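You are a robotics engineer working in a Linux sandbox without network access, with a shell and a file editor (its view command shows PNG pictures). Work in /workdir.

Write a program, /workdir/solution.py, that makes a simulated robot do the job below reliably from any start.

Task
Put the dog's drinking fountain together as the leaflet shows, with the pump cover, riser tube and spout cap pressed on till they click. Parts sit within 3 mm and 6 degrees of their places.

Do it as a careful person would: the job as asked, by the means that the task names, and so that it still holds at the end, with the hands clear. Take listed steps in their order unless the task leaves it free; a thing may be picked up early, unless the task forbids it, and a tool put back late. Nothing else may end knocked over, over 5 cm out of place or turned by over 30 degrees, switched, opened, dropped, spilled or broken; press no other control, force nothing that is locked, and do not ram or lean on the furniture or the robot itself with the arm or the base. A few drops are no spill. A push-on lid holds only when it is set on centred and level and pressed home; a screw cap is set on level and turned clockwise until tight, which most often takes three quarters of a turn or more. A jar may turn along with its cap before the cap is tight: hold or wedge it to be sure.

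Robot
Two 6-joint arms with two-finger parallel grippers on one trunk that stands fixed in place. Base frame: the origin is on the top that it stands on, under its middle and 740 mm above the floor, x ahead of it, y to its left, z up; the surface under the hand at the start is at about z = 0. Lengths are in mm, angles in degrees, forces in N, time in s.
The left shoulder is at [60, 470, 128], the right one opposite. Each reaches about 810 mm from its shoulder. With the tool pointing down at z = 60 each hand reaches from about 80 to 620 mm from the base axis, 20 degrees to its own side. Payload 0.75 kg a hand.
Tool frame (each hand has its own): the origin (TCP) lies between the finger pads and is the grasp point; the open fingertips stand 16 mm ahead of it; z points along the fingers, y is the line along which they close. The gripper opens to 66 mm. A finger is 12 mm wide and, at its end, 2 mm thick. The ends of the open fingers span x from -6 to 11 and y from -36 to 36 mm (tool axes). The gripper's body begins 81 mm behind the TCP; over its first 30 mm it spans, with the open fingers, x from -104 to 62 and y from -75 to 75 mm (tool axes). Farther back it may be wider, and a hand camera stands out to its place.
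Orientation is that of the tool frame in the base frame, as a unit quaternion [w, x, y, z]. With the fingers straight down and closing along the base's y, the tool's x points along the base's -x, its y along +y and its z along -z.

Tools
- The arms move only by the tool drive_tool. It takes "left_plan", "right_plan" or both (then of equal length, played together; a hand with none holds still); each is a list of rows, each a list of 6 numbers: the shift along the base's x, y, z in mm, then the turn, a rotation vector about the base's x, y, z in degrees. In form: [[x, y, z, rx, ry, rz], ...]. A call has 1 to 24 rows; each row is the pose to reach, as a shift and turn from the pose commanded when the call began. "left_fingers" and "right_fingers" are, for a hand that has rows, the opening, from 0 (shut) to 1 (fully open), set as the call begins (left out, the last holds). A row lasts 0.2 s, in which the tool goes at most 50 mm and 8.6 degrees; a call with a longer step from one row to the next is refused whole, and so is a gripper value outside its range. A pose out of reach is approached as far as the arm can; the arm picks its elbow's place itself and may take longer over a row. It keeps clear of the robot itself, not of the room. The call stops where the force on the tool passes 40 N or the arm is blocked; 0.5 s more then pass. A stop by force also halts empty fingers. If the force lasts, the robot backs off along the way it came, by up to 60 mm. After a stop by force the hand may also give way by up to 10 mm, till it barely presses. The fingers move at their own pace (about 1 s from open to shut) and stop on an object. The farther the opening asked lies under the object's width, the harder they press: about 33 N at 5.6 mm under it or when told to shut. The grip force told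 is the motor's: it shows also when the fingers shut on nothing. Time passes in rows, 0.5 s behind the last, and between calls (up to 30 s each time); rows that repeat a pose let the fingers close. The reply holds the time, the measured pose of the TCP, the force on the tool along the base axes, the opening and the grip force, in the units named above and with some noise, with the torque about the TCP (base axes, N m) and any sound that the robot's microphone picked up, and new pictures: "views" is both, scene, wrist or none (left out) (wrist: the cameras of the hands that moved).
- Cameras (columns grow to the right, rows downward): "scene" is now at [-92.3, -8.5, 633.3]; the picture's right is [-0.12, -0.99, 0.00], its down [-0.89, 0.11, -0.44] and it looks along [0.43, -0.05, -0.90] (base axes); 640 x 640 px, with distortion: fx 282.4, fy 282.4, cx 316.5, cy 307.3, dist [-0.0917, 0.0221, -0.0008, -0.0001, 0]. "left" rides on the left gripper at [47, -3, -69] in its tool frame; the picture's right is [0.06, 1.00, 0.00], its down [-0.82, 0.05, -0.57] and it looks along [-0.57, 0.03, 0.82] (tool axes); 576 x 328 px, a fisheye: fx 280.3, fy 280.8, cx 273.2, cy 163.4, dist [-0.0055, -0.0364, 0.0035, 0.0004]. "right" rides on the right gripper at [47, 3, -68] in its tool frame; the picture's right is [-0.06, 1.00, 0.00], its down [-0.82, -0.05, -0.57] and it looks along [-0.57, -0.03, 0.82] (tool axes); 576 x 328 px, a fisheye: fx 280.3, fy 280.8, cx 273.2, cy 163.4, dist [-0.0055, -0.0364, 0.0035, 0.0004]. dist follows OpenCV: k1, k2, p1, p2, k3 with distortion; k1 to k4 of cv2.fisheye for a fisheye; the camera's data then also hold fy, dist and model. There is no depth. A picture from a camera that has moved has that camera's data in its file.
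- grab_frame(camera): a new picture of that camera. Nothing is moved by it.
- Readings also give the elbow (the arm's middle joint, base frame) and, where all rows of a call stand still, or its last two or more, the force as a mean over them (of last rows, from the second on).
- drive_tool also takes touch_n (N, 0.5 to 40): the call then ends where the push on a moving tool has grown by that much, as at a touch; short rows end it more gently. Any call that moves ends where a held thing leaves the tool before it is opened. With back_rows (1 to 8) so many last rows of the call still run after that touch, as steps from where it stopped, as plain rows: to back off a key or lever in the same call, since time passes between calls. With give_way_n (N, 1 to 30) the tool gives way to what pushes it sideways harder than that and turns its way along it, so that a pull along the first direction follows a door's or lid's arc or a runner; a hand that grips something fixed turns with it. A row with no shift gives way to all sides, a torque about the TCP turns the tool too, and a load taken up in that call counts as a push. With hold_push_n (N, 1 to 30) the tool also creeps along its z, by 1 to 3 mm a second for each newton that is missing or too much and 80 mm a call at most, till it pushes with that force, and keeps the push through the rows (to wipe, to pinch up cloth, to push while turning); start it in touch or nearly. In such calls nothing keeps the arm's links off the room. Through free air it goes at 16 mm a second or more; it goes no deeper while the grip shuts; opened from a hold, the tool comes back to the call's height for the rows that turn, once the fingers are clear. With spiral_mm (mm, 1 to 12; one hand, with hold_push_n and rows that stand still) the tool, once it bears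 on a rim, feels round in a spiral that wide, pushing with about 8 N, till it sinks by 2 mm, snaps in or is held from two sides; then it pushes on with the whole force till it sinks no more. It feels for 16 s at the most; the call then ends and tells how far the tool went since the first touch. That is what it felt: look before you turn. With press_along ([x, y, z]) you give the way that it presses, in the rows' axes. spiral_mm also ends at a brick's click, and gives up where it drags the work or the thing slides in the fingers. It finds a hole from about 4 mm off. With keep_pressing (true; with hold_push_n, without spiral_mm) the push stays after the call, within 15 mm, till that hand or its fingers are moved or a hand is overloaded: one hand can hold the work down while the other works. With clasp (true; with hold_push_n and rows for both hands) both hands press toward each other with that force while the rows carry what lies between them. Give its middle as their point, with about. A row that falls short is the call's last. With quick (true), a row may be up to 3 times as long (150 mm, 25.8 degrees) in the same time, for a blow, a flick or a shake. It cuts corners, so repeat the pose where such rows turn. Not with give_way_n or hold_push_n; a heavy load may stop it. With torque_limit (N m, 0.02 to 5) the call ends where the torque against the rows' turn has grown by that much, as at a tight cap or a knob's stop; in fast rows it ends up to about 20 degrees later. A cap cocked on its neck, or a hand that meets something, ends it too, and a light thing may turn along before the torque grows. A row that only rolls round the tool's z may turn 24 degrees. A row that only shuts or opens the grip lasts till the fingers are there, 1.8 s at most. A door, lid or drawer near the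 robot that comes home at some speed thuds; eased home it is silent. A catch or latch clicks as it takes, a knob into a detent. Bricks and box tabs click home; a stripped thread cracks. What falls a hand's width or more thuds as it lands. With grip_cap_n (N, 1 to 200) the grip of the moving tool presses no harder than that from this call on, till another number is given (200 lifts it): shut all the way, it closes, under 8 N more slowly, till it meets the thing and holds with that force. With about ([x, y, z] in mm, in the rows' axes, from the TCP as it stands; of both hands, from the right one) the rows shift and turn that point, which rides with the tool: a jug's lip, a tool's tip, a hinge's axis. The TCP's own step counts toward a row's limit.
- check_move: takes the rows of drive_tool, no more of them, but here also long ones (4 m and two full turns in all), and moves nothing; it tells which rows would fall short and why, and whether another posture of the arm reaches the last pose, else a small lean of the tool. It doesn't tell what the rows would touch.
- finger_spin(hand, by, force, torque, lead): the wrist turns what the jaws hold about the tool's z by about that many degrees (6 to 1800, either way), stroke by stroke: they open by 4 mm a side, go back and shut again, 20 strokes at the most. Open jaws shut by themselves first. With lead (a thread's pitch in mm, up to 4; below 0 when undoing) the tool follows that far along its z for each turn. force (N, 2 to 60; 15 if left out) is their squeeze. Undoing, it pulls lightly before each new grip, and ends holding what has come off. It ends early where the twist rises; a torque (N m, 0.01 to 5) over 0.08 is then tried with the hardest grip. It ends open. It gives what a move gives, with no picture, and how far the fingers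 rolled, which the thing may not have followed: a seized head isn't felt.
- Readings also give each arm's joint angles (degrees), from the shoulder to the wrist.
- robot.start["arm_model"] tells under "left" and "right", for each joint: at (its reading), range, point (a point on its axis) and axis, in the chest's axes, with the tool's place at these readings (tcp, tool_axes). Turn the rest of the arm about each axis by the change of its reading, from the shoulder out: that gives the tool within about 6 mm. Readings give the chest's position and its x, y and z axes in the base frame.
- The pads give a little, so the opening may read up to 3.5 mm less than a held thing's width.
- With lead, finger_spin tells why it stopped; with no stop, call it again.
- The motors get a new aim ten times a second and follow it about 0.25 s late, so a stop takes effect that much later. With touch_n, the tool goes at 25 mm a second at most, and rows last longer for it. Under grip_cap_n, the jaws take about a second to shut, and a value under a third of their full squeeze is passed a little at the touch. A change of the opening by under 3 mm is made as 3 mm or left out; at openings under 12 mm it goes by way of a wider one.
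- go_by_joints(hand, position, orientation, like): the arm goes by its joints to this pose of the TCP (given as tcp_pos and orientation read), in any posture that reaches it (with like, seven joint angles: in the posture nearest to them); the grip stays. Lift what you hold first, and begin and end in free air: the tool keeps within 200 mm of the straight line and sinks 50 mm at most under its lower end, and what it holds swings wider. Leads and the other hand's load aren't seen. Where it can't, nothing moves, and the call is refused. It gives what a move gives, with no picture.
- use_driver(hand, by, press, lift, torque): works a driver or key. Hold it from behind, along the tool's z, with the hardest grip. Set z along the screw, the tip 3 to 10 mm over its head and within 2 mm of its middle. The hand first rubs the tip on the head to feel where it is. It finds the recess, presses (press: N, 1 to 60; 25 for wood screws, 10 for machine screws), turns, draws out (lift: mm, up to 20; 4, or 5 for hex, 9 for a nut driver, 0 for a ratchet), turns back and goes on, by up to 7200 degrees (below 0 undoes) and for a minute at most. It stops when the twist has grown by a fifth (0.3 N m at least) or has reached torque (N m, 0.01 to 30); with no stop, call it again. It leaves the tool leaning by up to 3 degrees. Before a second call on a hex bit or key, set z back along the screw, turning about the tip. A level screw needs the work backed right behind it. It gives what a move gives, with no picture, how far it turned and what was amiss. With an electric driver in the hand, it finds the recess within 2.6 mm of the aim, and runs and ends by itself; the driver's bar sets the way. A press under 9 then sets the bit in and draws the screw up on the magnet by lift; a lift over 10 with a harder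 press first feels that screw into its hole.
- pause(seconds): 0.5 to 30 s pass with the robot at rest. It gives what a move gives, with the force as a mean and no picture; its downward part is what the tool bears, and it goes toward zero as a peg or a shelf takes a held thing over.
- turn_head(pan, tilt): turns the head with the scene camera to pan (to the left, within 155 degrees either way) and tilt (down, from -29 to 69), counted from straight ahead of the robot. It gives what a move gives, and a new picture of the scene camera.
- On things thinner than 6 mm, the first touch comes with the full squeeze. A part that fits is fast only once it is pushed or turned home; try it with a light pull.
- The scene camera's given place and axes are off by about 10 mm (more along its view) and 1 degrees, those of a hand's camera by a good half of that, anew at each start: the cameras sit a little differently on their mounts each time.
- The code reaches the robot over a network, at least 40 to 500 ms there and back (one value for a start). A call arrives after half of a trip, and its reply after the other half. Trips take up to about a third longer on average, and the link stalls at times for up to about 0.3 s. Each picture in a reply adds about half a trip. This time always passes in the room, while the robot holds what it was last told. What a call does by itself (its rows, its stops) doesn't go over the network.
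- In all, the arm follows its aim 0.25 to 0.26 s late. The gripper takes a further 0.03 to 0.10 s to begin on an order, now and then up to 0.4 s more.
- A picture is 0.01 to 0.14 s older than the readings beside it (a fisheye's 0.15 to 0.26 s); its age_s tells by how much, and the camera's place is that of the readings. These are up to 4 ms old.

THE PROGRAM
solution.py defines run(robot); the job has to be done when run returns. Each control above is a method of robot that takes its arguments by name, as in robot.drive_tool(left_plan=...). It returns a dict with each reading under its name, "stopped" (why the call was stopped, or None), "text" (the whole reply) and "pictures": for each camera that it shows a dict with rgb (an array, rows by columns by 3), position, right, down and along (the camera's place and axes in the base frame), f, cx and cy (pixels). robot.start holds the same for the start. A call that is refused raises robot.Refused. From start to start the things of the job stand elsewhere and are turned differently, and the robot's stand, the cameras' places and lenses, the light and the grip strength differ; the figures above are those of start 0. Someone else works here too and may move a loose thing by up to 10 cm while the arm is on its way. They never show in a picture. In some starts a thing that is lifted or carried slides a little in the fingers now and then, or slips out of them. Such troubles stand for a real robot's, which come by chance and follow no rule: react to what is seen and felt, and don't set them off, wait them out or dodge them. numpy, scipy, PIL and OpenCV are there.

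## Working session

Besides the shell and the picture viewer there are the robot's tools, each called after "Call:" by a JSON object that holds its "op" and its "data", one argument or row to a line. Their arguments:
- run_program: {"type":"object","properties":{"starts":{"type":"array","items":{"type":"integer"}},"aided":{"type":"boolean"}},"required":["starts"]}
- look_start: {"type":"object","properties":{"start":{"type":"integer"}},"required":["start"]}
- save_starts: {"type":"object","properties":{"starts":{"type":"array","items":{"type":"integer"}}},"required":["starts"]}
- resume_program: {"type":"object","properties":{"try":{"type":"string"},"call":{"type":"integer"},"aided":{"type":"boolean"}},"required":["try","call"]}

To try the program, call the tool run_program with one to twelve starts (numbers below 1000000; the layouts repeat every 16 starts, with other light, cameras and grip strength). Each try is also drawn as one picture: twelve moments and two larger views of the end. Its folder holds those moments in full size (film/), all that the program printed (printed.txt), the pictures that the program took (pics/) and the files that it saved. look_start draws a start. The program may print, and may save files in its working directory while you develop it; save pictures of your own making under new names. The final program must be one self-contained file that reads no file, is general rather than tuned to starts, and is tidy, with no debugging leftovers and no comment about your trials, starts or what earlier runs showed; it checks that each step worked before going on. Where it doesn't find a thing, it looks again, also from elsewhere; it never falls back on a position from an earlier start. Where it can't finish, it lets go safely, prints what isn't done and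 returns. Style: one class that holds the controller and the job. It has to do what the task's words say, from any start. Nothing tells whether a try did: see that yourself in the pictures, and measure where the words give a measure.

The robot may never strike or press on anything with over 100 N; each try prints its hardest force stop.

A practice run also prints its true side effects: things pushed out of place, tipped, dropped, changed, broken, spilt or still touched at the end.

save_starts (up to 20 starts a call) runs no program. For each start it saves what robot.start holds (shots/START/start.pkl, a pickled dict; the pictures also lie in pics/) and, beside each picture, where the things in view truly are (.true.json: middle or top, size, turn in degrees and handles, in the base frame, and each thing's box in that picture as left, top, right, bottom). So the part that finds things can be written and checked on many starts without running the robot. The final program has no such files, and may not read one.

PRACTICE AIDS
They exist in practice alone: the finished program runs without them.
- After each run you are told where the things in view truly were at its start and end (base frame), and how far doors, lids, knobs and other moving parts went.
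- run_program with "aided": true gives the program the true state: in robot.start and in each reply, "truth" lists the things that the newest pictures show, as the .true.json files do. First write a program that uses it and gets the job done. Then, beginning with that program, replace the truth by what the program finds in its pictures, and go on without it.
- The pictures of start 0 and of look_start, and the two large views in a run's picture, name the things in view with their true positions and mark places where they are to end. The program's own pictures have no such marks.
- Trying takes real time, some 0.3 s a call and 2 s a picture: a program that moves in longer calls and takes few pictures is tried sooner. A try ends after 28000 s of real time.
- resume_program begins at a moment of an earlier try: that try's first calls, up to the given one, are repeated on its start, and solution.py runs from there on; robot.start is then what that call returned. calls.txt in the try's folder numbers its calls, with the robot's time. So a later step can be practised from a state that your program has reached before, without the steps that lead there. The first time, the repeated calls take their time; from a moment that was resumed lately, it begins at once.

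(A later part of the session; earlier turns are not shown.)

```bash
cd /workdir; cat src/f_job.py src/z_dev.py
```

```text
    # ---- handling a part

    def observe(self, shot, thing, reach=5.0):
        """Measure a thing in a new picture and refine the map by it.  Tell whether it is there."""
        seen = self.sight(shot, thing, reach)
        self.note("observe", thing, seen)
        if seen is None:
            return False
        self.sightings.append(seen)
        self.calibrate()
        return True

    def measure_load(self, hand, shot):
        """Measure how the held part sits in the fingers: as it was gripped, unless it has slid."""
        load, mount = self.load[hand], self.mount[hand]
        screens, axes = self.screens(shot, load), np.eye(5)
        axes[:3, :3] = mount[1]
        firm, loose = [axes.T @ np.diag(np.array(spread) ** -2.0) @ axes
                       for spread in ([0.6, 0.3, 1.0, 0.5, 0.7], [2.5, 0.5, 5.0, 1.0, 5.0])]
        start = search_outline(shot, load.part, relative(mount, load.pose), screens, 4.0)
        fit = fit_outline(shot, load.part, start, screens, loose, (6, 5, 4, 3, 2.5, 2, 2))
        if fit is None or fit.support < 0.4:
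            self.note("load lost", fit and fit.support)
            return False
        gripped = relative(mount, load.gripped)
        miss, weight = pose_change(gripped, fit.pose) + fit.offset, fit.root.T @ fit.root
        for trust in (firm, loose):
            change = np.linalg.solve(weight + trust, weight @ miss)
            if change @ trust @ miss < 20:
                break
        load.pose = compose(mount, changed(gripped, change))
        self.note("load", fit, change @ trust @ miss, trust is loose, relative(load.gripped, load.pose))
        return True

    def pick(self, thing, plan):
        hand, part = plan.hand, thing.part

        def grip():
            return grip_pose(part, thing.position, plan.pick_yaw, plan.tilt)

        self.set_fingers(hand, part.width + 24)
        self.travel(hand, raised(grip(), lift_off(part)))
        if not self.observe(self.look(hand), thing):
            raise Mishap(f"the {part.name} is not where it was")
        self.line(hand, raised(grip(), max(lift_off(part) - 18, 24)), 12)
        self.descend(hand, grip(), FINGERTIPS, 10, 0.5)
        if not self.observe(self.look(hand), thing):
            raise Mishap(f"the {part.name} is not between the fingers")
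        self.descend(hand, grip(), FINGERTIPS, 0.5, 0.5)
        self.set_fingers(hand, part.squeeze)
        tool = self.tool(hand)
        position, rotation = relative(tool, (thing.position, spin(2, plan.pick_yaw)))
        self.note("grip", position - relative(grip(), upright(thing.position))[0], self.opening(hand))
        pose = position * [1, 0, 1], rotation
        self.load[hand] = SimpleNamespace(part=part, pose=pose, gripped=pose)
        self.forget(thing)
        self.line(hand, raised(tool, 25), 10)
        self.measure_load(hand, self.look(hand))

    def holding_pose(self, hand, place, plan):
        """The tool pose that stands the held part upright at a place."""
        position, rotation = self.load[hand].pose
        tool = facing(plan.put_yaw, plan.tilt)
        axis = tool @ rotation[:, 2]
        tool = turn(unit(np.cross(axis, UP)) * np.degrees(np.arccos(np.clip(axis[2], -1, 1)))) @ tool
        return place - tool @ position, tool

    def load_place(self, hand):
        return compose(self.tool(hand), self.load[hand].pose)[0]

    def release(self, hand):
        part = self.load[hand].part
        self.set_fingers(hand, part.width + 14)
        self.load[hand] = None
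        self.line(hand, raised(self.tool(hand), lift_off(part)), 15)

    def put_down(self, plan):
        hand, load = plan.hand, self.load[plan.hand]
        self.travel(hand, raised(self.holding_pose(hand, plan.target, plan), 25))
        self.measure_load(hand, self.look(hand))
        self.descend(hand, self.holding_pose(hand, plan.target, plan), load.pose[0], -0.5, 2.0)
        self.relax(hand)
        thing = new_thing(load.part, self.load_place(hand) * [1, 1, 0])
        self.release(hand)
        self.things.append(thing)
        self.observe(self.look(hand), thing)

    def seat_of(self, step):
        basin = self.find_all(BASIN)[0]
        seat = basin.position + step.seat * UP
        if step.part is FILTER:
            tray = self.find_all(TRAY)[0]
            pocket = self.pockets[sum(thing.seated for thing in self.find_all(FILTER))]
            return np.r_[tray.position[:2] + pocket, step.seat]
        return seat

    def find_pockets(self, shot, tray):
        eye, yaws = self.eye(shot), np.arange(0, 180, 0.25)
        holes = POCKET_HOLES + [POCKET_OFFSET, 0, POCKET_FLOOR]
        holes = np.vstack([holes, holes * [-1, 1, 1]])
        ring = np.array([(0, 0, 0), (3.8, 0, 0), (-3.8, 0, 0), (0, 3.8, 0), (0, -3.8, 0)])
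        points = tray.position + (holes + ring[:, None])[:, None] @ spin(2, yaws).swapaxes(1, 2)
        pixels = project(shot.lens, (points - eye[0]) @ eye[1])
        values, shown = sample(shot.tone[..., 1].copy(), pixels), sample(shot.open, pixels).min(0)
        merit = (np.clip(values[1:].min(0) - values[0], 0, 40) * shown).sum(1)
        direction = spin(2, yaws[merit.argmax()])[:2, 0] * POCKET_OFFSET
        self.note("pockets", yaws[merit.argmax()], merit.max(), np.median(merit))
        self.pockets = [direction, -direction]

    def slide_in(self, hand, step, pose):
        """Lower the held part into its place.  Tell how far above its seat it stays."""
        foot = self.load[hand].pose[0]
        self.line(hand, raised(pose, step.depth + 18), 10)
        self.note("begin", hand, step)
        self.descend(hand, pose, foot, step.depth + 3)
        for _ in range(4):
            miss = self.miss(hand, pose, foot)
            if np.hypot(miss[0], miss[1]) < 0.6 or miss[2] < step.depth:
                break
            self.nudge(hand, pose, foot, 0.5)
        self.note("aimed", hand, step)
        self.descend(hand, pose, foot, 0, 0.3)
        for _ in range(2):
            if self.miss(hand, pose, foot)[2] > 3 and self.push(hand) > 7:
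                self.note("down", hand, step)
                self.wiggle(hand, foot)
                self.descend(hand, pose, foot, 0, 1.0)
        self.note("down", hand, step)
        return self.miss(hand, pose, foot)[2]

    def press_home(self, step, plan):
        """Press on the top of a part that sits in its place, with the fingertips."""
        hand, (opening, height) = plan.hand, step.pad
        rotation, tips = facing(plan.put_yaw, plan.tilt), FINGERTIPS + [0, 0, 3]
        pose = self.seat_of(step) + height * UP - rotation @ tips, rotation
        self.set_fingers(hand, opening)
        self.line(hand, raised(pose, 20), 10)
        self.descend(hand, pose, tips, 0)
        self.note("tips", self.miss(hand, pose, tips))
        self.press(hand, tips)
        self.line(hand, raised(pose, 25), 12)
        self.set_fingers(hand, 66)

    def insert(self, step, plan):
        hand, part, load = plan.hand, step.part, self.load[plan.hand]
        self.clicked = False
        for aside in ((0, 0, 0), (-1.5, 0, 0), (1.5, 0, 0), (0, 1.5, 0), (0, -1.5, 0)):
            self.travel(hand, raised(self.holding_pose(hand, self.seat_of(step), plan), step.depth + 30))
            shot = self.look(hand)
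            self.measure_load(hand, shot)
            for thing in self.things:
                if thing.seated or thing.part is BASIN:
                    self.observe(shot, thing)
            place = self.seat_of(step) + spin(2, plan.put_yaw) @ aside
            if self.slide_in(hand, step, self.holding_pose(hand, place, plan)) < step.guided:
                break
        else:
            raise Mishap(f"the {part.name} does not go in")
        if step.pad:
            self.press(hand, load.pose[0])
        else:
            self.relax(hand)
        self.note("rests", hand, step)
        thing = new_thing(part, self.seat_of(step), seated=True)
        self.release(hand)
        if step.pad and not self.clicked:
            self.press_home(step, plan)
        self.things.append(thing)
        shot = self.look(hand)
        self.observe(shot, self.find_all(BASIN)[0])
        self.observe(shot, thing)
        self.note("placed", thing)
        if part is TRAY:
            self.find_pockets(shot, thing)

    def find_again(self, part):
        shots = [self.look(hand) for hand in HANDS if not self.parked[hand]]
        for hand in HANDS:
            if not self.parked[hand]:
                self.go_over(hand, station(hand, *PARKING))
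                self.parked[hand] = True
        shots.append(self.overview())
        self.discover(shots, part)

    def survey(self):
        shots = [self.shot(hand, self.robot.start) for hand in HANDS]
        for hand in HANDS:
            for numbers in SURVEY:
                self.swing(hand, station(hand, *numbers))
                shots.append(self.look(hand))
            self.swing(hand, station(hand, *PARKING))
            self.parked[hand] = True
        self.build_map(shots + [self.overview()])

    def fit_part(self, step):
        for _ in range(5):
            thing = [t for t in self.find_all(step.part) if not t.seated][0]
            plan = self.plan(thing, step, self.seat_of(step))
            self.note("plan", step.part.name, plan)
            try:
                self.pick(thing, plan)
            except Mishap as mishap:
                self.note("MISHAP", mishap)
                if self.load[plan.hand]:
                    raise
                self.forget(thing)
                self.find_again(step.part)
                continue
            if not plan.relay:
                break
            self.put_down(plan)
        self.insert(step, plan)

    def run(self):
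        if not self.things:
            self.survey()
        for step in STEPS[sum(thing.seated for thing in self.things):]:
            self.note("state")
            self.fit_part(step)
        for hand in HANDS:
            if not self.parked[hand]:
                self.travel(hand, station(hand, *PARKING))


def run(robot):
    FountainJob(robot).run()


# ======================================================================= development only
import pickle, traceback, time as _time, os as _os
np.set_printoptions(suppress=True, precision=1, linewidth=220)
_LOG = open("mylog.txt", "a")
_CALLS, _STEPS, _PAIRS, _RESUME = [], [], [], None
_PARTS = {p.name: p for p in (BASIN, PUMP, IMPELLER, COVER, FOAM, RISER, TRAY, FILTER, LID, CAP)}
_TRUE = dict(zip(_PARTS, ('fountain basin', 'fountain pump', 'pump impeller', 'pump cover', 'foam sleeve', 'riser tube', 'filter tray', 'carbon filter', 'steel lid', 'spout cap')))
_NOW, _WALL = {}, []


class _P(pickle.Pickler):
    def persistent_id(s, o): return o.name if isinstance(o, SimpleNamespace) and hasattr(o, "profile") else None


class _U(pickle.Unpickler):
    def persistent_load(s, n): return _PARTS[n]


def _say(*a):
    print(f"[{len(_CALLS)}]", *[round(float(x), 2) if isinstance(x, (float, np.floating)) else x for x in a], file=_LOG, flush=True)


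class _Recorder:
    def __init__(s, robot):
        s._r, s.start, s.Refused = robot, robot.start, robot.Refused

    def __getattr__(s, name):
        def call(**kw):
            t0 = _time.time(); r = getattr(s._r, name)(**kw); _WALL.append(_time.time() - t0)
            _CALLS.append((name, kw, r))
            odd = {k: str(v)[:110] for k, v in r.items() if not k.startswith(("left_", "right_", "chest", "head ", "left joints", "right joints", "stops so")) and k not in ("text", "time_s", "truth", "pictures") and v}
            if odd: _say("  !!", name, odd)
            for n in {t["name"] for t in r.get("truth") or []}:
                _NOW[n] = [np.r_[t["centre"][:2], t["foot_top_z"][0], t["tilt"]] for t in r["truth"] if t["name"] == n]
            return r
        return call


def _truth(job, part, near):
    """Truth and estimate, both from the basin's axis."""
    if _TRUE[part.name] not in _NOW or "fountain basin" not in _NOW: return np.full(4, np.nan)
    mine = near - job.find_all(BASIN)[0].position
    return min((t - np.r_[_NOW["fountain basin"][0][:2], 0, 0] for t in _NOW[_TRUE[part.name]]), key=lambda t: np.linalg.norm(t[:3] - mine))


def _note(self, tag, *a):
    if tag == "state":
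        n = len(_CALLS) + (_RESUME[1] if _RESUME else 0)
        _P(open(f"state_{n}.pkl", "wb")).dump({k: v for k, v in self.__dict__.items() if k != "robot"}); _say("state", n); return
    if tag == "step":
        _STEPS.append((len(_CALLS), *a)); load = self.load[a[0]]
        if load:
            mid = compose(compose(self.tool(a[0]), load.pose), upright(UP * load.part.height / 2))[0]; mid[2] = self.load_place(a[0])[2]
            _PAIRS.append(_truth(self, load.part, mid)[:3] - (mid - self.find_all(BASIN)[0].position))
        return
    if tag == "begin": _PAIRS.clear(); return
    if tag in ("aimed", "down", "rests"):
        hand, step = a; seat = self.seat_of(step); t = _truth(self, step.part, self.load_place(hand)); t[:3] -= seat - self.find_all(BASIN)[0].position
        a = (self.load_place(hand) - seat, "true", t, "Fz", self.readings[hand + "_force"][2]) + (("true-est", np.mean(_PAIRS, 0)) if tag == "aimed" and _PAIRS else ())
    if tag == "placed":
        t = _truth(self, a[0].part, a[0].position); t[:3] -= a[0].expected - self.find_all(BASIN)[0].position
        a = (a[0].part.name, a[0].position - a[0].expected, "true", t)
    if tag == "observe":
        _STEPS.append((len(_CALLS), "observe", a[0].part.name, a[0].seated, a[1] and (a[1].fit.support, a[1].fit.share, a[1].position - a[0].position, a[1].fit.colour)))
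        if a[1] is None or np.linalg.norm(a[1].position - a[0].position) < 3.5: return
        a = (a[0].part.name, a[1].fit.support, a[1].position - a[0].position)
    if tag == "load" and a[1] < 6 and not a[2]: return
    if tag == "load": a = ("sup", a[0].support, "chi", a[1], "SLID" if a[2] else "", a[3][0], np.degrees(a[3][1][:2, 2]))
    if tag == "plan": a = (a[0], a[1].hand, "tilt", a[1].tilt, "yaws", round(a[1].pick_yaw), round(a[1].put_yaw), "cost", a[1].cost, f"relay {a[1].target}" if a[1].relay else "")
    if tag == "press": a += tuple(self.readings[h + "_force"] for h in HANDS if not self.parked[h])
    _say(tag, *a)


FountainJob.note = _note


def run(robot):
    rec = _Recorder(robot); t0 = _time.process_time()
    if _RESUME:
        job = FountainJob.__new__(FountainJob); job.__dict__.update(_U(open(f"/workdir/runs/{_RESUME[0]}/state_{_RESUME[1]}.pkl", "rb")).load()); job.robot = rec
    else:
        job = FountainJob(rec)
    try:
        job.run()
    except Exception:
        traceback.print_exc(file=_LOG); print(traceback.format_exc()[-300:])
    _say("cpu", _time.process_time() - t0, "time", job.readings["time_s"])
    pickle.dump((dict(robot.start), _CALLS), open("log.pkl", "wb")); pickle.dump(_STEPS, open("steps.pkl", "wb")); pickle.dump(_WALL, open("wall.pkl", "wb"))
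```

Call:
{"op": "run_program", "data": {
  "starts": [0,3,6,13],
  "aided": true
}}

```text
start 0: the program ran to its end; ended at 516 s after 396 calls; force stops 0; side effects: ft tray is still touched; picture: runs/013_start0/film.png
truly, at the start (base frame, mm): fountain basin middle [284.0, -31.0, 52.0], turned -93.0 degrees; fountain pump middle [84.0, -21.0, 22.0], turned -89.0 degrees; pump impeller middle [110.0, 133.0, 16.0], turned 151.0 degrees; foam sleeve middle [449.0, 109.0, 15.0], turned 18.0 degrees; filter tray middle [491.0, 326.0, 12.0], turned 102.0 degrees; carbon filter middle [48.0, -130.0, 9.0], turned 98.0 degrees; carbon filter middle [450.0, -84.0, 9.0], turned -35.0 degrees; steel lid middle [286.0, -429.0, 10.0], turned 83.0 degrees; pump cover middle [358.0, -187.0, 16.0], turned -98.0 degrees; riser tube middle [421.0, -206.0, 37.0], turned -68.0 degrees; spout cap middle [111.0, 199.0, 13.0], turned 158.0 degrees; leaflet middle [606.0, -49.0, 133.0], turned -89.0 degrees
truly, at the end (base frame, mm): fountain basin middle [254.0, -64.0, 52.0], turned -112.0 degrees; fountain pump middle [284.0, -31.0, 30.0], turned 163.0 degrees; foam sleeve middle [284.0, -31.0, 31.0], turned 4.0 degrees; filter tray middle [284.0, -34.0, 116.0], turned 54.0 degrees; carbon filter middle [48.0, -130.0, 9.0], turned 98.0 degrees; carbon filter middle [450.0, -84.0, 9.0], turned -35.0 degrees; steel lid middle [286.0, -429.0, 10.0], turned 83.0 degrees; pump cover middle [284.0, -32.0, 64.0], turned -5.0 degrees; spout cap middle [111.0, 199.0, 13.0], turned 158.0 degrees; leaflet middle [606.0, -49.0, 133.0], turned -89.0 degrees
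n run
    self.fit_part(step)
    ~~~~~~~~~~~~~^^^^^^
  File "solution.py", line 1336, in fit_part
    self.insert(step, plan)
    ~~~~~~~~~~~^^^^^^^^^^^^
  File "solution.py", line 1282, in insert
    raise Mishap(f"the {part.name} does not go in")
<run_path>.Mishap: the filter tray does not go in

start 3: the program ran to its end; ended at 666 s after 515 calls; force stops 0; side effects: none; picture: runs/013_start3/film.png
truly, at the start (base frame, mm): fountain basin middle [349.0, -33.0, 52.0], turned -90.0 degrees; fountain pump middle [153.0, 89.0, 22.0], turned -132.0 degrees; pump impeller middle [158.0, 157.0, 16.0], turned 10.0 degrees; foam sleeve middle [435.0, 137.0, 15.0], turned -78.0 degrees; filter tray middle [469.0, 381.0, 12.0], turned -167.0 degrees; carbon filter middle [175.0, -183.0, 9.0], turned 94.0 degrees; carbon filter middle [505.0, -131.0, 9.0], turned 102.0 degrees; steel lid middle [273.0, -439.0, 10.0], turned -42.0 degrees; pump cover middle [154.0, 257.0, 16.0], turned -20.0 degrees; riser tube middle [319.0, -194.0, 37.0], turned -124.0 degrees; spout cap middle [268.0, 172.0, 13.0], turned 68.0 degrees
truly, at the end (base frame, mm): fountain basin middle [349.0, -33.0, 52.0], turned -90.0 degrees; steel lid middle [349.0, -33.0, 110.0], turned 67.0 degrees; riser tube middle [350.0, -33.0, 102.0], turned -134.0 degrees; spout cap middle [350.0, -33.0, 140.0], turned -12.0 degrees

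start 6: the program ran to its end; ended at 197 s after 107 calls; force stops 0; side effects: none; picture: runs/013_start6/film.png
truly, at the start (base frame, mm): fountain basin middle [279.0, -89.0, 52.0], turned -89.0 degrees; fountain pump middle [222.0, -258.0, 22.0], turned -111.0 degrees; pump impeller middle [435.0, 21.0, 16.0], turned -97.0 degrees; foam sleeve middle [348.0, 68.0, 15.0], turned 95.0 degrees; filter tray middle [343.0, 228.0, 12.0], turned 176.0 degrees; carbon filter middle [101.0, -145.0, 9.0], turned 117.0 degrees; carbon filter middle [115.0, -272.0, 9.0], turned -114.0 degrees; steel lid middle [320.0, -520.0, 10.0], turned -56.0 degrees; pump cover middle [256.0, 79.0, 16.0], turned -107.0 degrees; riser tube middle [432.0, -225.0, 37.0], turned -71.0 degrees; spout cap middle [187.0, 213.0, 13.0], turned -51.0 degrees; leaflet middle [609.0, -47.0, 133.0], turned -91.0 degrees
truly, at the end (base frame, mm): fountain basin middle [279.0, -89.0, 52.0], turned -89.0 degrees; fountain pump middle [278.0, -89.0, 29.0], turned -103.0 degrees; pump impeller middle [428.0, 115.0, 16.0], turned 105.0 degrees; foam sleeve middle [348.0, 68.0, 15.0], turned 95.0 degrees; filter tray middle [343.0, 228.0, 12.0], turned 176.0 degrees; carbon filter middle [101.0, -145.0, 9.0], turned 117.0 degrees; carbon filter middle [115.0, -272.0, 9.0], turned -114.0 degrees; steel lid middle [320.0, -520.0, 10.0], turned -56.0 degrees; pump cover middle [256.0, 79.0, 16.0], turned -107.0 degrees; riser tube middle [432.0, -225.0, 37.0], turned -71.0 degrees; spout cap middle [187.0, 213.0, 13.0], turned -51.0 degrees
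n), step.depth + 30))
                             ~~~~~~~~~~~~~~~~~^^^^^^^^^^^^^^^^^^^^^^^^^^^^^^^^
  File "solution.py", line 1186, in holding_pose
    position, rotation = self.load[hand].pose
                         ^^^^^^^^^^^^^^^^^^^^
AttributeError: 'NoneType' object has no attribute 'pose'

start 13: the program ran to its end; ended at 805 s after 543 calls; force stops 0; side effects: none; picture: runs/013_start13/film.png
truly, at the start (base frame, mm): fountain basin middle [335.0, -40.0, 52.0], turned -90.0 degrees; fountain pump middle [159.0, 151.0, 22.0], turned 31.0 degrees; pump impeller middle [233.0, 250.0, 16.0], turned -96.0 degrees; foam sleeve middle [492.0, 146.0, 15.0], turned 92.0 degrees; filter tray middle [497.0, 364.0, 12.0], turned 99.0 degrees; carbon filter middle [151.0, -55.0, 9.0], turned -170.0 degrees; carbon filter middle [503.0, -52.0, 9.0], turned -177.0 degrees; steel lid middle [312.0, -353.0, 10.0], turned -4.0 degrees; pump cover middle [328.0, 188.0, 16.0], turned 3.0 degrees; riser tube middle [491.0, -120.0, 37.0], turned -72.0 degrees; spout cap middle [413.0, 126.0, 13.0], turned 162.0 degrees; leaflet middle [656.0, -23.0, 133.0], turned -91.0 degrees
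truly, at the end (base frame, mm): fountain basin middle [335.0, -40.0, 52.0], turned -90.0 degrees; steel lid middle [335.0, -41.0, 110.0], turned 28.0 degrees; spout cap middle [335.0, -40.0, 140.0], turned 28.0 degrees
```

```bash
cd /workdir; for s in 0 6; do echo "=== $s"; grep -v arm_model runs/013_start$s/mylog.txt | cut -c1-230; done
```

```text
=== 0
[30] state 30
[30] plan pump right tilt 30.0 yaws 177 76 cost 20.92 relay [ 120. -224.    0.]
[40] grip [ 5.3  2.3 15.3] 39.0
[48] load sup 0.74 chi 7.72  [0.8 0.1 1.2] [-0.8  0.2]
[58] plan pump right tilt 5.0 yaws 76 63 cost 1.07 
[73] grip [-0.4 -0.  -0.8] 39.0
[83] aimed [ 0.1 -0.2  9.1] true [30.  33.   7.3  4. ] Fz 7.4 true-est [30.  33.2 -1.3]
[88] down [2.3 4.  4.8] true [32.  36.  -0.7 14. ] Fz 17.1
[90] down [2.5 3.8 4.6] true [32.  36.   0.3 13. ] Fz 17.5
[91] down [2.9 3.6 4.5] true [32.  36.   0.3 13. ] Fz 17.4
[92] rests [3.  3.8 4.6] true [33.  36.  -0.7 13. ] Fz 7.0
[95] placed pump [0. 0. 0.] true [34.  35.  -0.7 12. ]
[95] state 95
[95] plan impeller left tilt 0.0 yaws -81 -116 cost 0.51 
[111] grip [ 1.  -0.4 -0.9] 22.5
[125] aimed [ 0.  -0.1 17.9] true [30.  33.  17.3  1. ] Fz 3.5 true-est [30.1 33.3 -0.4]
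[133] down [0.4 1.2 1.9] true [31.  34.   1.3  0. ] Fz 9.4
[134] rests [0.7 1.  2.1] true [31.  34.   1.3  1. ] Fz 3.3
[137] observe impeller 0.59 [2.4 5.3 6.1]
[137] placed impeller [2.  3.7 0.2] true [31.  33.9  0.3  0. ]
[137] state 137
[137] plan pump cover right tilt -10.0 yaws -26 63 cost 3.71 
[150] grip [ 0.5  2.7 -0.6] 38.7
[161] aimed [-0.5 -0.   6.6] true [30.  34.   5.3  1. ] Fz 1.2 true-est [29.9 34.  -0.9]
[166] down [-0.4  0.3  2.2] true [30.  34.   1.3  1. ] Fz 9.2
[167] press 8.0 [ 0.   0.1 -0.2] [-0. -0. -0.] [4.7, 9.1, 13.4]
[168] press 12.0 [-0.1  0.1 -0.3] [ 0.3 -0.1 -0. ] [3.6, 8.0, 18.5]
[169] press 16.0 [-0.   0.  -0.6] [ 0.4 -0.2 -0.1] [-4.4, -7.6, 18.8]
[170]   !! drive_tool {'heard': 'snap'}
[170] press 20.0 [-0.3  0.  -1.3] [ 0.4 -0.2 -0.1] [2.8, 6.6, 29.7]
[171] rests [-0.6  0.2  1. ] true [29.  34.   0.3  0. ] Fz -1.1
[174] placed pump cover [-0.2 -0.7  0.9] true [30.  34.   0.3  0. ]
[174] state 174
[174] plan foam sleeve left tilt 0.0 yaws -52 -66 cost 0.6 
[191]   !! drive_tool {'stopped': 'stopped in row 2 (left hand): the held thing left the tool; the commanded pose is now the measured one', 'stopped in row 2 (left hand)': 'the held thing left the tool; the commanded pose is now t
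[191] grip [-0.5 -0.  -1.5] 54.6
[197] observe pump cover 0.8 [-0.3  3.2  2.4]
[205] aimed [-0.3 -0.1 48.8] true [29. 34. 49.  0.] Fz 1.7 true-est [29.  33.9  0.1]
[213]   !! drive_tool {'stopped': 'stopped in row 1 (left hand): the held thing left the tool; the commanded pose is now the measured one', 'stopped in row 1 (left hand)': 'the held thing left the tool; the commanded pose is now t
[213] down [ 0.3 -0.4 23.3] true [29. 34. 29.  1.] Fz 1.4
[214] rests [ 0.2 -0.4 23.3] true [29. 34. 29.  1.] Fz 1.0
[217] placed foam sleeve [-0.6  0.3 -0.1] true [29. 34. -3.  3.]
[217] state 217
[217] plan riser tube right tilt 0.0 yaws 36 63 cost 0.0 
[237] grip [-0.1  0.  -0.6] 16.8
[248] aimed [ 0.4  0.1 16.9] true [30. 34. 16.  0.] Fz 2.8 true-est [29.8 33.9 -0.8]
[255] down [-0.   1.   1.8] true [30. 34.  1.  1.] Fz 11.1
[256] press 8.0 [-0.1 -0.  -0. ] [-0.   0.  -0.1] [1.4, 3.5, 12.7]
[257]   !! drive_tool {'heard': 'snap'}
[257] press 12.0 [-0.5 -0.3 -1.3] [-0.1  0.1 -0. ] [3.2, 7.4, 18.6]
[258] rests [-0.8  0.2  0.8] true [29. 34.  0.  1.] Fz -1.2
[261] observe riser tube 0.9 [-0.5  0.1  3.5]
[261] placed riser tube [-0.2  0.9  0.4] true [30. 35. -0.  0.]
[261] state 261
[261] plan filter tray left tilt 5.0 yaws -18 -66 cost 0.83 
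[278] grip [-0.4  0.4 -0.1] 31.2
[292] aimed [ 0.1 -0.1 66.6] true [29. 34. 67.  0.] Fz 4.5 true-est [29.3 33.6  0.2]
[304] down [ 0.1 -0.7 28.4] true [29. 33. 29.  0.] Fz 9.9
[306] down [ 0.4 -1.2 28.5] true [30. 33. 29.  0.] Fz 13.4
[307] down [ 0.6 -1.6 28.5] true [30. 33. 29.  0.] Fz 15.9
[310] load sup 0.73 chi 3.25 SLID [-3.  -0.6 -0.3] [-0.1 -0.4]
[316] aimed [-0.9  1.5 66.6] true [30. 33. 65.  1.] Fz 4.1 true-est [30.8 31.3 -2.2]
[327] down [-0.6  1.4 28.4] true [31. 33. 29.  0.] Fz 9.4
[329] down [-0.4  0.9 28.3] true [31. 32. 29.  0.] Fz 12.8
[331] down [ 0.   0.2 28. ] true [31. 31. 29.  0.] Fz 10.1
[334] load sup 0.75 chi 2.98 SLID [-3.1 -0.5 -0.1] [ 0.3 -0.6]
[341] aimed [ 0.7 -1.8 65.9] true [32. 30. 64.  1.] Fz 6.8 true-est [30.9 31.1 -2.4]
[343] down [ 0.7 -1.8 63.4] true [31. 29. 63.  0.] Fz 7.7
[347] down [ 2.  -2.1 63.1] true [33. 30. 61.  1.] Fz 12.3
[348] down [ 1.7 -2.6 62.7] true [32. 29. 59.  2.] Fz 17.0
[351] load sup 0.59 chi 5.84 SLID [-5.9 -0.   0.4] [ 1.  -0.5]
[359] aimed [ 0.7  1.9 67. ] true [32. 31. 60.  3.] Fz -2.3 true-est [31.4 29.  -7.7]
[361] down [ 0.7 -0.4 63.1] true [32. 29. 58.  3.] Fz 8.2
[370] down [ 2.   0.5 28.7] true [34. 29. 29.  0.] Fz 9.1
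[372] down [ 1.8  0.6 28.6] true [34. 29. 29.  0.] Fz 12.5
[375] load sup 0.74 chi 3.89 SLID [-3.4 -0.5  0. ] [ 0.7 -0.8]
[382] aimed [-1.1 -0.6 67.3] true [30. 31. 66.  1.] Fz -3.6 true-est [31.1 31.1 -1.9]
[392] down [-1.8 -0.5 28.1] true [29. 31. 29.  0.] Fz 8.1
[394] down [-1.6 -0.8 28.2] true [29. 31. 29.  0.] Fz 10.1
[396] down [-1.7 -1.4 28. ] true [30. 30. 29.  0.] Fz 10.0
Traceback (most recent call last):
  File "solution.py", line 1436, in run
    job.run()
    ~~~~~~~^^
  File "solution.py", line 1343, in run
    self.fit_part(step)
    ~~~~~~~~~~~~~^^^^^^
  File "solution.py", line 1336, in fit_part
    self.insert(step, plan)
    ~~~~~~~~~~~^^^^^^^^^^^^
  File "solution.py", line 1282, in insert
    raise Mishap(f"the {part.name} does not go in")
<run_path>.Mishap: the filter tray does not go in
[396] cpu 28.36 time 515.8
=== 6
[29] state 29
[29] plan pump right tilt 5.0 yaws 52 59 cost 1.98 
[43] grip [-1.4 -0.3 -2.3] 39.3
[52] aimed [-1.6 -1.6  8.5] true [-2.  -2.   8.3  0. ] Fz 2.9 true-est [-0.  -0.5 -0. ]
[53] down [-0.8 -0.4  0.6] true [-1.  -1.   1.3  0. ] Fz 1.8
[54] rests [-0.8 -0.4  0.3] true [-1.  -1.   0.3  0. ] Fz 0.5
[57] placed pump [-0.9 -0.3 -0. ] true [-1.   0.   0.3  0. ]
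[57] state 57
[57] plan impeller left tilt 10.0 yaws -70 -77 cost 5.75 relay [152.  80.   0.]
[65] MISHAP the impeller is not where it was
[71] plan impeller left tilt 0.0 yaws -25 -97 cost 4.17 relay [152.  80.   0.]
[75] MISHAP the impeller is not where it was
[80] plan impeller left tilt 0.0 yaws -45 -97 cost 4.08 relay [152.  80.   0.]
[84] MISHAP the impeller is not where it was
[89] plan impeller left tilt 0.0 yaws -45 -97 cost 4.08 relay [152.  80.   0.]
[93] MISHAP the impeller is not where it was
[98] plan impeller left tilt 0.0 yaws -55 -97 cost 4.11 relay [152.  80.   0.]
[102] MISHAP the impeller is not where it was
Traceback (most recent call last):
  File "solution.py", line 1436, in run
    job.run()
    ~~~~~~~^^
  File "solution.py", line 1343, in run
    self.fit_part(step)
    ~~~~~~~~~~~~~^^^^^^
  File "solution.py", line 1336, in fit_part
    self.insert(step, plan)
    ~~~~~~~~~~~^^^^^^^^^^^^
  File "solution.py", line 1272, in insert
    self.travel(hand, raised(self.holding_pose(hand, self.seat_of(step), plan), step.depth + 30))
                             ~~~~~~~~~~~~~~~~~^^^^^^^^^^^^^^^^^^^^^^^^^^^^^^^^
  File "solution.py", line 1186, in holding_pose
    position, rotation = self.load[hand].pose
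                         ^^^^^^^^^^^^^^^^^^^^
AttributeError: 'NoneType' object has no attribute 'pose'
[107] cpu 26.74 time 195.9
```

```bash
cd /workdir; for s in 3 13; do echo "=== $s"; grep -v arm_model runs/013_start$s/mylog.txt | cut -c1-200; done
```

```text
=== 3
[29] state 29
[29] plan pump right tilt 5.0 yaws 81 56 cost 1.07 
[42] grip [-1.9  0.4 -1.9] 38.7
[55] aimed [-1.   0.3  8.4] true [0.  0.  8.3 0. ] Fz 2.7 true-est [ 1.1 -0.7 -0.3]
[58] down [-1.   0.7  0.6] true [0.  0.  0.3 0. ] Fz 7.5
[59] rests [-0.9  0.6  0.6] true [0.  0.  0.3 0. ] Fz 3.3
[62] placed pump [-0.8  0.4  0.4] true [ 0.  -0.   0.3  0. ]
[62] state 62
[62] plan impeller left tilt 0.0 yaws -72 -89 cost 4.02 relay [152. -16.   0.]
[69] observe impeller 0.62 [ 0.8 -2.2 -3.1]
[78] grip [-0.6  0.9 -2.4] 22.4
[91] plan impeller right tilt 0.0 yaws 79 56 cost 0.0 
[110] grip [-0.3 -0.6 -0.2] 22.6
[116] load lost 0.38
[122] aimed [-1.  -0.8 17.8] true [ 0.  -1.  17.3  0. ] Fz 1.2 true-est [ 0.7 -0.1 -0.3]
[130] down [-0.7  0.3  1.4] true [0.  0.  1.3 0. ] Fz 11.7
[131] rests [-0.4  0.7  1.6] true [0.  0.  1.3 0. ] Fz 2.8
[134] observe impeller 0.52 [-1.9 -2.3 -4.7]
[134] placed impeller [-2.6 -2.9 -0.1] true [-0.  -0.   0.3  0. ]
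[134] state 134
[134] plan pump cover left tilt 10.0 yaws -66 -60 cost 1.67 
[150] grip [-0.2 -0.6  0.8] 38.6
[162] aimed [-0.1  0.1  6.6] true [ 1.  -1.   6.3  1. ] Fz 0.7 true-est [ 1.2 -0.8 -0.4]
[169] down [-0.3 -0.7  1.5] true [ 1.  -2.   1.3  0. ] Fz 8.3
[170] press 8.0 [ 0.   0.3 -0.1] [ 0. -0.  0.] [4.7, -6.5, 13.1]
[171] press 12.0 [-0.1  0.8  0. ] [-0.1  0.1 -0. ] [4.7, -9.5, 18.0]
[172]   !! drive_tool {'heard': 'snap'}
[172] press 16.0 [-0.2  0.8 -0.9] [0.1 0.1 0.2] [-3.3, 4.5, 17.4]
[173] rests [-0.6 -0.1  0.4] true [ 0.  -1.   0.3  0. ] Fz 2.5
[176] placed pump cover [-0.5 -0.1  1.2] true [ 1.  -1.   0.3  0. ]
[176] state 176
[176] plan foam sleeve left tilt 10.0 yaws -72 -60 cost 3.28 
[189] grip [-0.6  0.3 -1.4] 55.7
[191] load sup 0.82 chi 6.41  [ 0.8 -0.   1.1] [-0.6  0. ]
[205] aimed [-0.3  0.7 49.8] true [ 0.  0. 49.  0.] Fz -2.5 true-est [ 0.7 -1.1 -1. ]
[217] down [-0.3 -0.3  0.7] true [ 1. -2.  1.  0.] Fz 3.2
[218] rests [-0.8  0.3 -0.4] true [ 0. -1.  0.  0.] Fz -1.3
[221] placed foam sleeve [-0.4 -0.3  0. ] true [ 0. -1.  0.  0.]
[221] state 221
[221] plan riser tube right tilt 0.0 yaws 67 56 cost 0.08 
[241] grip [ 0.   0.4 -0.1] 16.8
[253] aimed [ 0.2  0.3 16.5] true [ 1.  1. 15.  0.] Fz 2.8 true-est [ 1.   0.4 -1. ]
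[261] down [ 0.3 -0.2  2.1] true [1. 0. 1. 2.] Fz 7.7
[262] press 8.0 [-0.   0.2 -0.1] [ 0.3 -0.1 -0. ] [-1.6, -3.8, 7.7]
[263] press 12.0 [-0.7 -0.5 -0.4] [ 0.1  0.2 -0. ] [-5.0, -8.3, 12.4]
[264]   !! drive_tool {'heard': 'snap'}
[264] press 16.0 [-0.6 -0.6 -1.5] [-0.1  0.1 -0.1] [-3.2, -4.6, 18.6]
[265] rests [ 0.  -1.   0.9] true [ 1. -1.  0.  0.] Fz -0.8
[268] observe riser tube 0.94 [-0.7 -1.7  3.4]
[268] placed riser tube [-0.2 -1.   0.4] true [-0. -1. -0.  0.]
[268] state 268
[268] plan filter tray left tilt 15.0 yaws -13 -60 cost 2.5 
[283] grip [-0.3  0.9 -0.2] 31.0
[296] aimed [-0.1 -0.5 66.4] true [ 1. -2. 66.  0.] Fz 5.2 true-est [ 0.8 -1.3 -1.4]
[314] down [-0.3  0.6  0.6] true [ 1. -1.  0.  0.] Fz -2.5
[315] rests [-0.1  0.4  0.6] true [ 1. -1.  0.  0.] Fz 3.2
[318] placed filter tray [-0.3  0.7  0.3] true [ 1. -1. -0.  0.]
[318] pockets 144.75 398.81 1.63
[318] state 318
[318] plan carbon filter right tilt 0.0 yaws 78 142 cost 2.15 
[337] grip [-0.5  0.8 -0.6] 50.1
[349] aimed [-0.4 -0.4 11.4] true [ 1.2 -0.4 10.   0. ] Fz 2.6 true-est [ 1.4  0.  -1.3]
[356] down [ 0.5 -0.2  2.5] true [ 1.2 -0.4  1.   0. ] Fz 8.2
[357] rests [ 0.5 -0.2  2.6] true [ 1.2 -0.4  1.   0. ] Fz -0.9
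[360] placed carbon filter [-1.3 -1.5  0.5] true [ 0.3 -1.4 -0.   0. ]
[360] state 360
[360] plan carbon filter right tilt 5.0 yaws -33 -30 cost 7.87 
[375] grip [-0.4  0.7 -0.7] 50.6
[389] aimed [-0.  -0.9  7.9] true [0.4 0.  7.  0. ] Fz 4.3 true-est [ 0.7  0.9 -0.6]
[394] down [1.  0.3 2.3] true [1.4 1.  2.  0. ] Fz 14.7
[395] rests [1.  0.3 2.6] true [1.4 1.  2.  1. ] Fz 1.0
[398] placed carbon filter [-0.3 -2.1  0.5] true [ 0.4 -0.9 -0.   0. ]
[398] state 398
[398] plan steel lid right tilt 0.0 yaws 8 116 cost 0.75 
[412] grip [-0.7 -0.3 -1. ] 41.1
[425] aimed [ 0.2 -0.4 40.3] true [ 0.   1.  37.7  1. ] Fz 4.7 true-est [ 0.4  1.7 -3. ]
[437] down [-0.2  0.   1. ] true [ 0.   1.  -0.3  0. ] Fz 9.7
[438] rests [-0.2 -0.   1.1] true [ 0.   1.  -0.3  0. ] Fz -1.6
[441] placed steel lid [-0.2 -0.2  1.2] true [-0.   1.  -0.3  0. ]
[441] state 441
[441] plan spout cap left tilt 0.0 yaws -25 -82 cost 4.18 relay [136. -64.   0.]
[456] grip [-1.2 -1.4 -0.7] 36.8
[472] plan spout cap right tilt 0.0 yaws 79 56 cost 0.0 
[489] grip [-3.  -0.5  1.2] 36.6
[501] aimed [-0.1  0.  13.4] true [ 0.  0. 13.  0.] Fz 4.1 true-est [ 0.4 -0.1 -0.7]
[507] down [0.2 0.2 1.8] true [1. 0. 1. 0.] Fz 8.6
[508] press 8.0 [-0.  -0.1 -0.1] [ 0.  0. -0.] [-1.0, -1.5, 6.5]
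[509]   !! drive_tool {'heard': 'snap'}
[509] press 12.0 [-0.  -0.3 -1.5] [-0.2  0.1 -0. ] [-6.6, -8.9, 9.9]
[510] rests [ 0.  -0.4  1.2] true [1. 0. 1. 0.] Fz -7.3
[513] placed spout cap [-0.4 -0.6  0.7] true [ 1.  0. -0.  0.]
[515] cpu 30.88 time 665.6
=== 13
[29] state 29
[29] plan pump left tilt 10.0 yaws -72 -61 cost 4.06 
[43] grip [-0.2  0.8  0.1] 38.9
[54] aimed [ 0.2  0.5 12.3] true [ 0.   1.  12.3  1. ] Fz 1.8 true-est [ 0.1  0.8 -0.3]
[59] down [-0.6  0.   0.5] true [0.  1.  0.3 1. ] Fz 0.3
[60] rests [-0.6 -0.1  0.4] true [0.  1.  0.3 1. ] Fz 3.0
[63] placed pump [-0.6  0.1  0. ] true [0.1 0.7 0.3 0. ]
[63] state 63
[63] plan impeller left tilt 0.0 yaws -51 -80 cost 4.08 relay [136.  32.   0.]
[78] grip [-0.3 -0.5 -1. ] 22.7
[95] plan impeller right tilt 0.0 yaws 62 57 cost 0.08 
[110] grip [-0.3 -0.8 -1.8] 22.4
[112] load lost 0.38
[116] load sup 0.48 chi 3.37 SLID [-2.9 -0.1 -3.2] [5.5 0. ]
[123] aimed [ 0.4 -0.4 19.2] true [ 1.   0.  21.3  6. ] Fz 1.1 true-est [0.4 0.6 2. ]
[129] down [-0.7 -0.4  0.8] true [0.  0.  2.3 6. ] Fz 5.5
[130] rests [-0.6 -0.4  0.5] true [0.  0.  2.3 5. ] Fz 0.5
[133] placed impeller [0. 0. 0.] true [0.  1.  0.3 0. ]
[133] state 133
[133] plan pump cover left tilt 10.0 yaws -46 -61 cost 1.67 
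[149] grip [-0.6 -0.   0.1] 38.5
[160] aimed [-0.6 -0.   7.6] true [ 0.  -1.   7.3  1. ] Fz -0.2 true-est [ 0.6 -0.8 -0.5]
[163] down [-0.3 -1.6  4.6] true [ 0.  -2.   4.3  0. ] Fz 8.2
[169] down [-0.3  0.1  2. ] true [ 0.  -1.   1.3  1. ] Fz 8.2
[170] press 8.0 [-0.2  0.3 -0.4] [-0.2 -0.1  0. ] [4.3, -6.7, 12.3]
[171] press 12.0 [-0.5  1.1 -0.5] [-0.2 -0.   0. ] [6.8, -13.0, 18.3]
[172]   !! drive_tool {'heard': 'snap'}
[172] press 16.0 [-0.8  1.2 -1.2] [ 0.1  0.1 -0.1] [-2.3, 5.5, 18.2]
[173] rests [-1.3  0.9  0.7] true [-1.   0.   0.3  0. ] Fz 3.1
[176] placed pump cover [-0.8  0.3  1.2] true [-0.  -0.   0.3  0. ]
[176] state 176
[176] plan foam sleeve left tilt 10.0 yaws -36 -61 cost 3.1 
[191]   !! drive_tool {'stopped': 'stopped in row 2 (left hand): the held thing left the tool; the commanded pose is now the measured one', 'stopped in row 2 (left hand)': 'the held thing left the too
[191] grip [ 1.1  0.6 -0.6] 55.9
[204] aimed [-0.4 -0.2 50.1] true [ 0.  0. 49.  0.] Fz 2.2 true-est [ 0.3 -0.4 -0.9]
[212]   !! drive_tool {'heard': 'pop'}
[212] down [ 0.7 -1.2 30. ] true [ 0. -1. 27.  3.] Fz 16.6
[213]   !! drive_tool {'heard': 'snap'}
[216] down [ 0.3 -1.  17.9] true [ 0. -1. 15.  3.] Fz 16.5
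[218] down [ 0.4 -0.8 12.6] true [ 0. -1. 10.  3.] Fz 17.5
[219] rests [ 0.3 -1.  11.6] true [ 0. -1.  9.  3.] Fz 0.2
[222] placed foam sleeve [-0.6 -0.8  0.1] true [ 0. -1.  0.  0.]
[222] state 222
[222] plan riser tube right tilt 0.0 yaws 69 57 cost 0.18 
[245] grip [ 0.5 -1.3  0.2] 16.5
[260] aimed [-0.8  0.1 18. ] true [-1.  0. 18.  0.] Fz -3.2 true-est [0.1 0.2 0.1]
[267] down [0.4 0.6 0.7] true [0. 1. 1. 1.] Fz 8.2
[268] press 8.0 [-1.4 -2.  -0.9] [-0.1  0.1 -0. ] [1.2, 2.5, 8.4]
[269] press 12.0 [-1.2 -1.7 -1.3] [-0.1  0.1 -0. ] [-3.6, -3.5, 12.3]
[270]   !! drive_tool {'heard': 'snap'}
[270] press 16.0 [-0.6 -0.8 -2.6] [-0.6  0.4 -0.1] [-6.8, -8.5, 16.0]
[271] rests [-0.4 -0.5 -1.7] true [0. 0. 0. 0.] Fz 4.1
[274] observe riser tube 0.95 [-0.9 -1.1  3.6]
[274] placed riser tube [-0.5 -0.5  0.6] true [ 0.   0.1 -0.   0. ]
[274] state 274
[274] plan filter tray left tilt 15.0 yaws -13 -61 cost 2.5 
[288] grip [ 0.3 -0.7 -0.8] 31.0
[298] aimed [-0.   0.2 67.5] true [ 0. -1. 66.  0.] Fz 4.5 true-est [-0.  -1.1 -1.2]
[316] down [-0.4  0.2  0.6] true [0. 0. 0. 0.] Fz 1.0
[317] rests [-0.6  0.8  0.3] true [0. 0. 0. 0.] Fz 2.5
[320] placed filter tray [-1.4  0.8  0.7] true [-1. -0. -0.  0.]
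[320] pockets 50.5 1210.38 4.28
[320] state 320
[320] plan carbon filter left tilt 10.0 yaws -40 -126 cost 4.66 
[333] grip [-1.4  0.1 -2.1] 50.4
[341] load sup 0.75 chi 4.14 SLID [1.  0.6 0.9] [-2.1 -1.4]
[341] observe riser tube 0.69 [-1.2  0.6  3.3]
[349] aimed [0.2 0.4 5.4] true [ 0.4 -0.1  3.   3. ] Fz 2.3 true-est [-0.1 -0.3 -2.3]
[351] down [-0.1  0.8  4.6] true [-0.6  0.9  2.   2. ] Fz 11.9
[355] down [ 0.5 -0.3  5.2] true [ 0.4 -0.1  3.   2. ] Fz 11.8
[356] down [ 1.1 -1.   4.8] true [ 0.4 -1.1  3.   2. ] Fz 16.6
[357] rests [ 1.1 -1.1  4.9] true [ 0.4 -1.1  3.   2. ] Fz 4.0
[360] observe carbon filter 0.53 [ 1.4 -3.8 -0.3]
[360] placed carbon filter [ 1.4 -3.6 -0.2] true [ 5.4 -4.  -0.   0. ]
[360] state 360
[360] plan carbon filter right tilt 25.0 yaws 103 75 cost 19.44 relay [ 152. -128.    0.]
[377] grip [ 0.5 -1.6 -0.9] 49.7
[394] plan carbon filter right tilt 0.0 yaws 75 48 cost 0.24 
[408] grip [-1.1 -1.2  0.9] 49.9
[419] aimed [ 0.4 -0.4  8.5] true [ 0.3 -1.2  8.   0. ] Fz 3.5 true-est [ 0.1 -0.5 -0.6]
[420] down [1.6 0.9 8.1] true [1.3 0.8 8.  0. ] Fz 14.0
[422] down [1.9 2.3 7.4] true [2.3 1.8 7.  2. ] Fz 18.1
[424] down [-3.   2.  -0.1] true [-2.7  1.8 -0.   0. ] Fz 15.3
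[425] rests [-3.   2.3 -0.2] true [-2.7  1.8 -0.   0. ] Fz 5.4
[428] placed carbon filter [-2.8  1.9  0.3] true [-2.7  1.8 -0.   0. ]
[428] state 428
[428] plan steel lid right tilt 0.0 yaws 25 57 cost 0.0 
[441] grip [-1.1 -0.9 -0.7] 41.4
[455] aimed [-1.   1.8 43.8] true [ 0.   3.  41.7  0. ] Fz 0.0 true-est [ 0.9  1.3 -2.8]
[464] down [-0.2 -0.8  0.8] true [ 1.   0.  -0.3  0. ] Fz 3.0
[465] rests [-0.4 -1.   0.7] true [ 1.   0.  -0.3  0. ] Fz 2.0
[468] placed steel lid [-0.5 -0.6  0.9] true [ 1.   0.  -0.3  0. ]
[468] state 468
[468] plan spout cap left tilt -5.0 yaws 26 -79 cost 6.09 relay [136.  64.   0.]
[481] grip [ 0.4 -1.6 -0.9] 36.7
[498] plan spout cap right tilt 0.0 yaws 82 57 cost 0.0 
[514] grip [-0.3  0.5 -1.2] 36.5
[526] aimed [-0.3  0.1 13.7] true [ 0.  0. 14.  0.] Fz 2.3 true-est [-0.1  0.1 -0. ]
[534] down [-0.3  0.1  1.3] true [0. 0. 1. 1.] Fz 9.4
[535] press 8.0 [-0.6 -0.8  0. ] [ 0.3 -0.1 -0. ] [6.4, 10.7, 12.7]
[536] press 12.0 [-0.6 -1.   0. ] [ 0.3 -0.1 -0. ] [3.9, 3.7, 14.2]
[537]   !! drive_tool {'heard': 'snap'}
[537] press 16.0 [-0.1 -0.6 -1.2] [-0.1  0.1 -0.1] [2.5, 2.9, 19.9]
[538] rests [-0.8 -0.9  0.3] true [-1. -1.  0.  1.] Fz 3.0
[541] placed spout cap [ 0.7 -0.5  0.4] true [-0.  0. -0.  0.]
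[543] cpu 40.95 time 804.6
```

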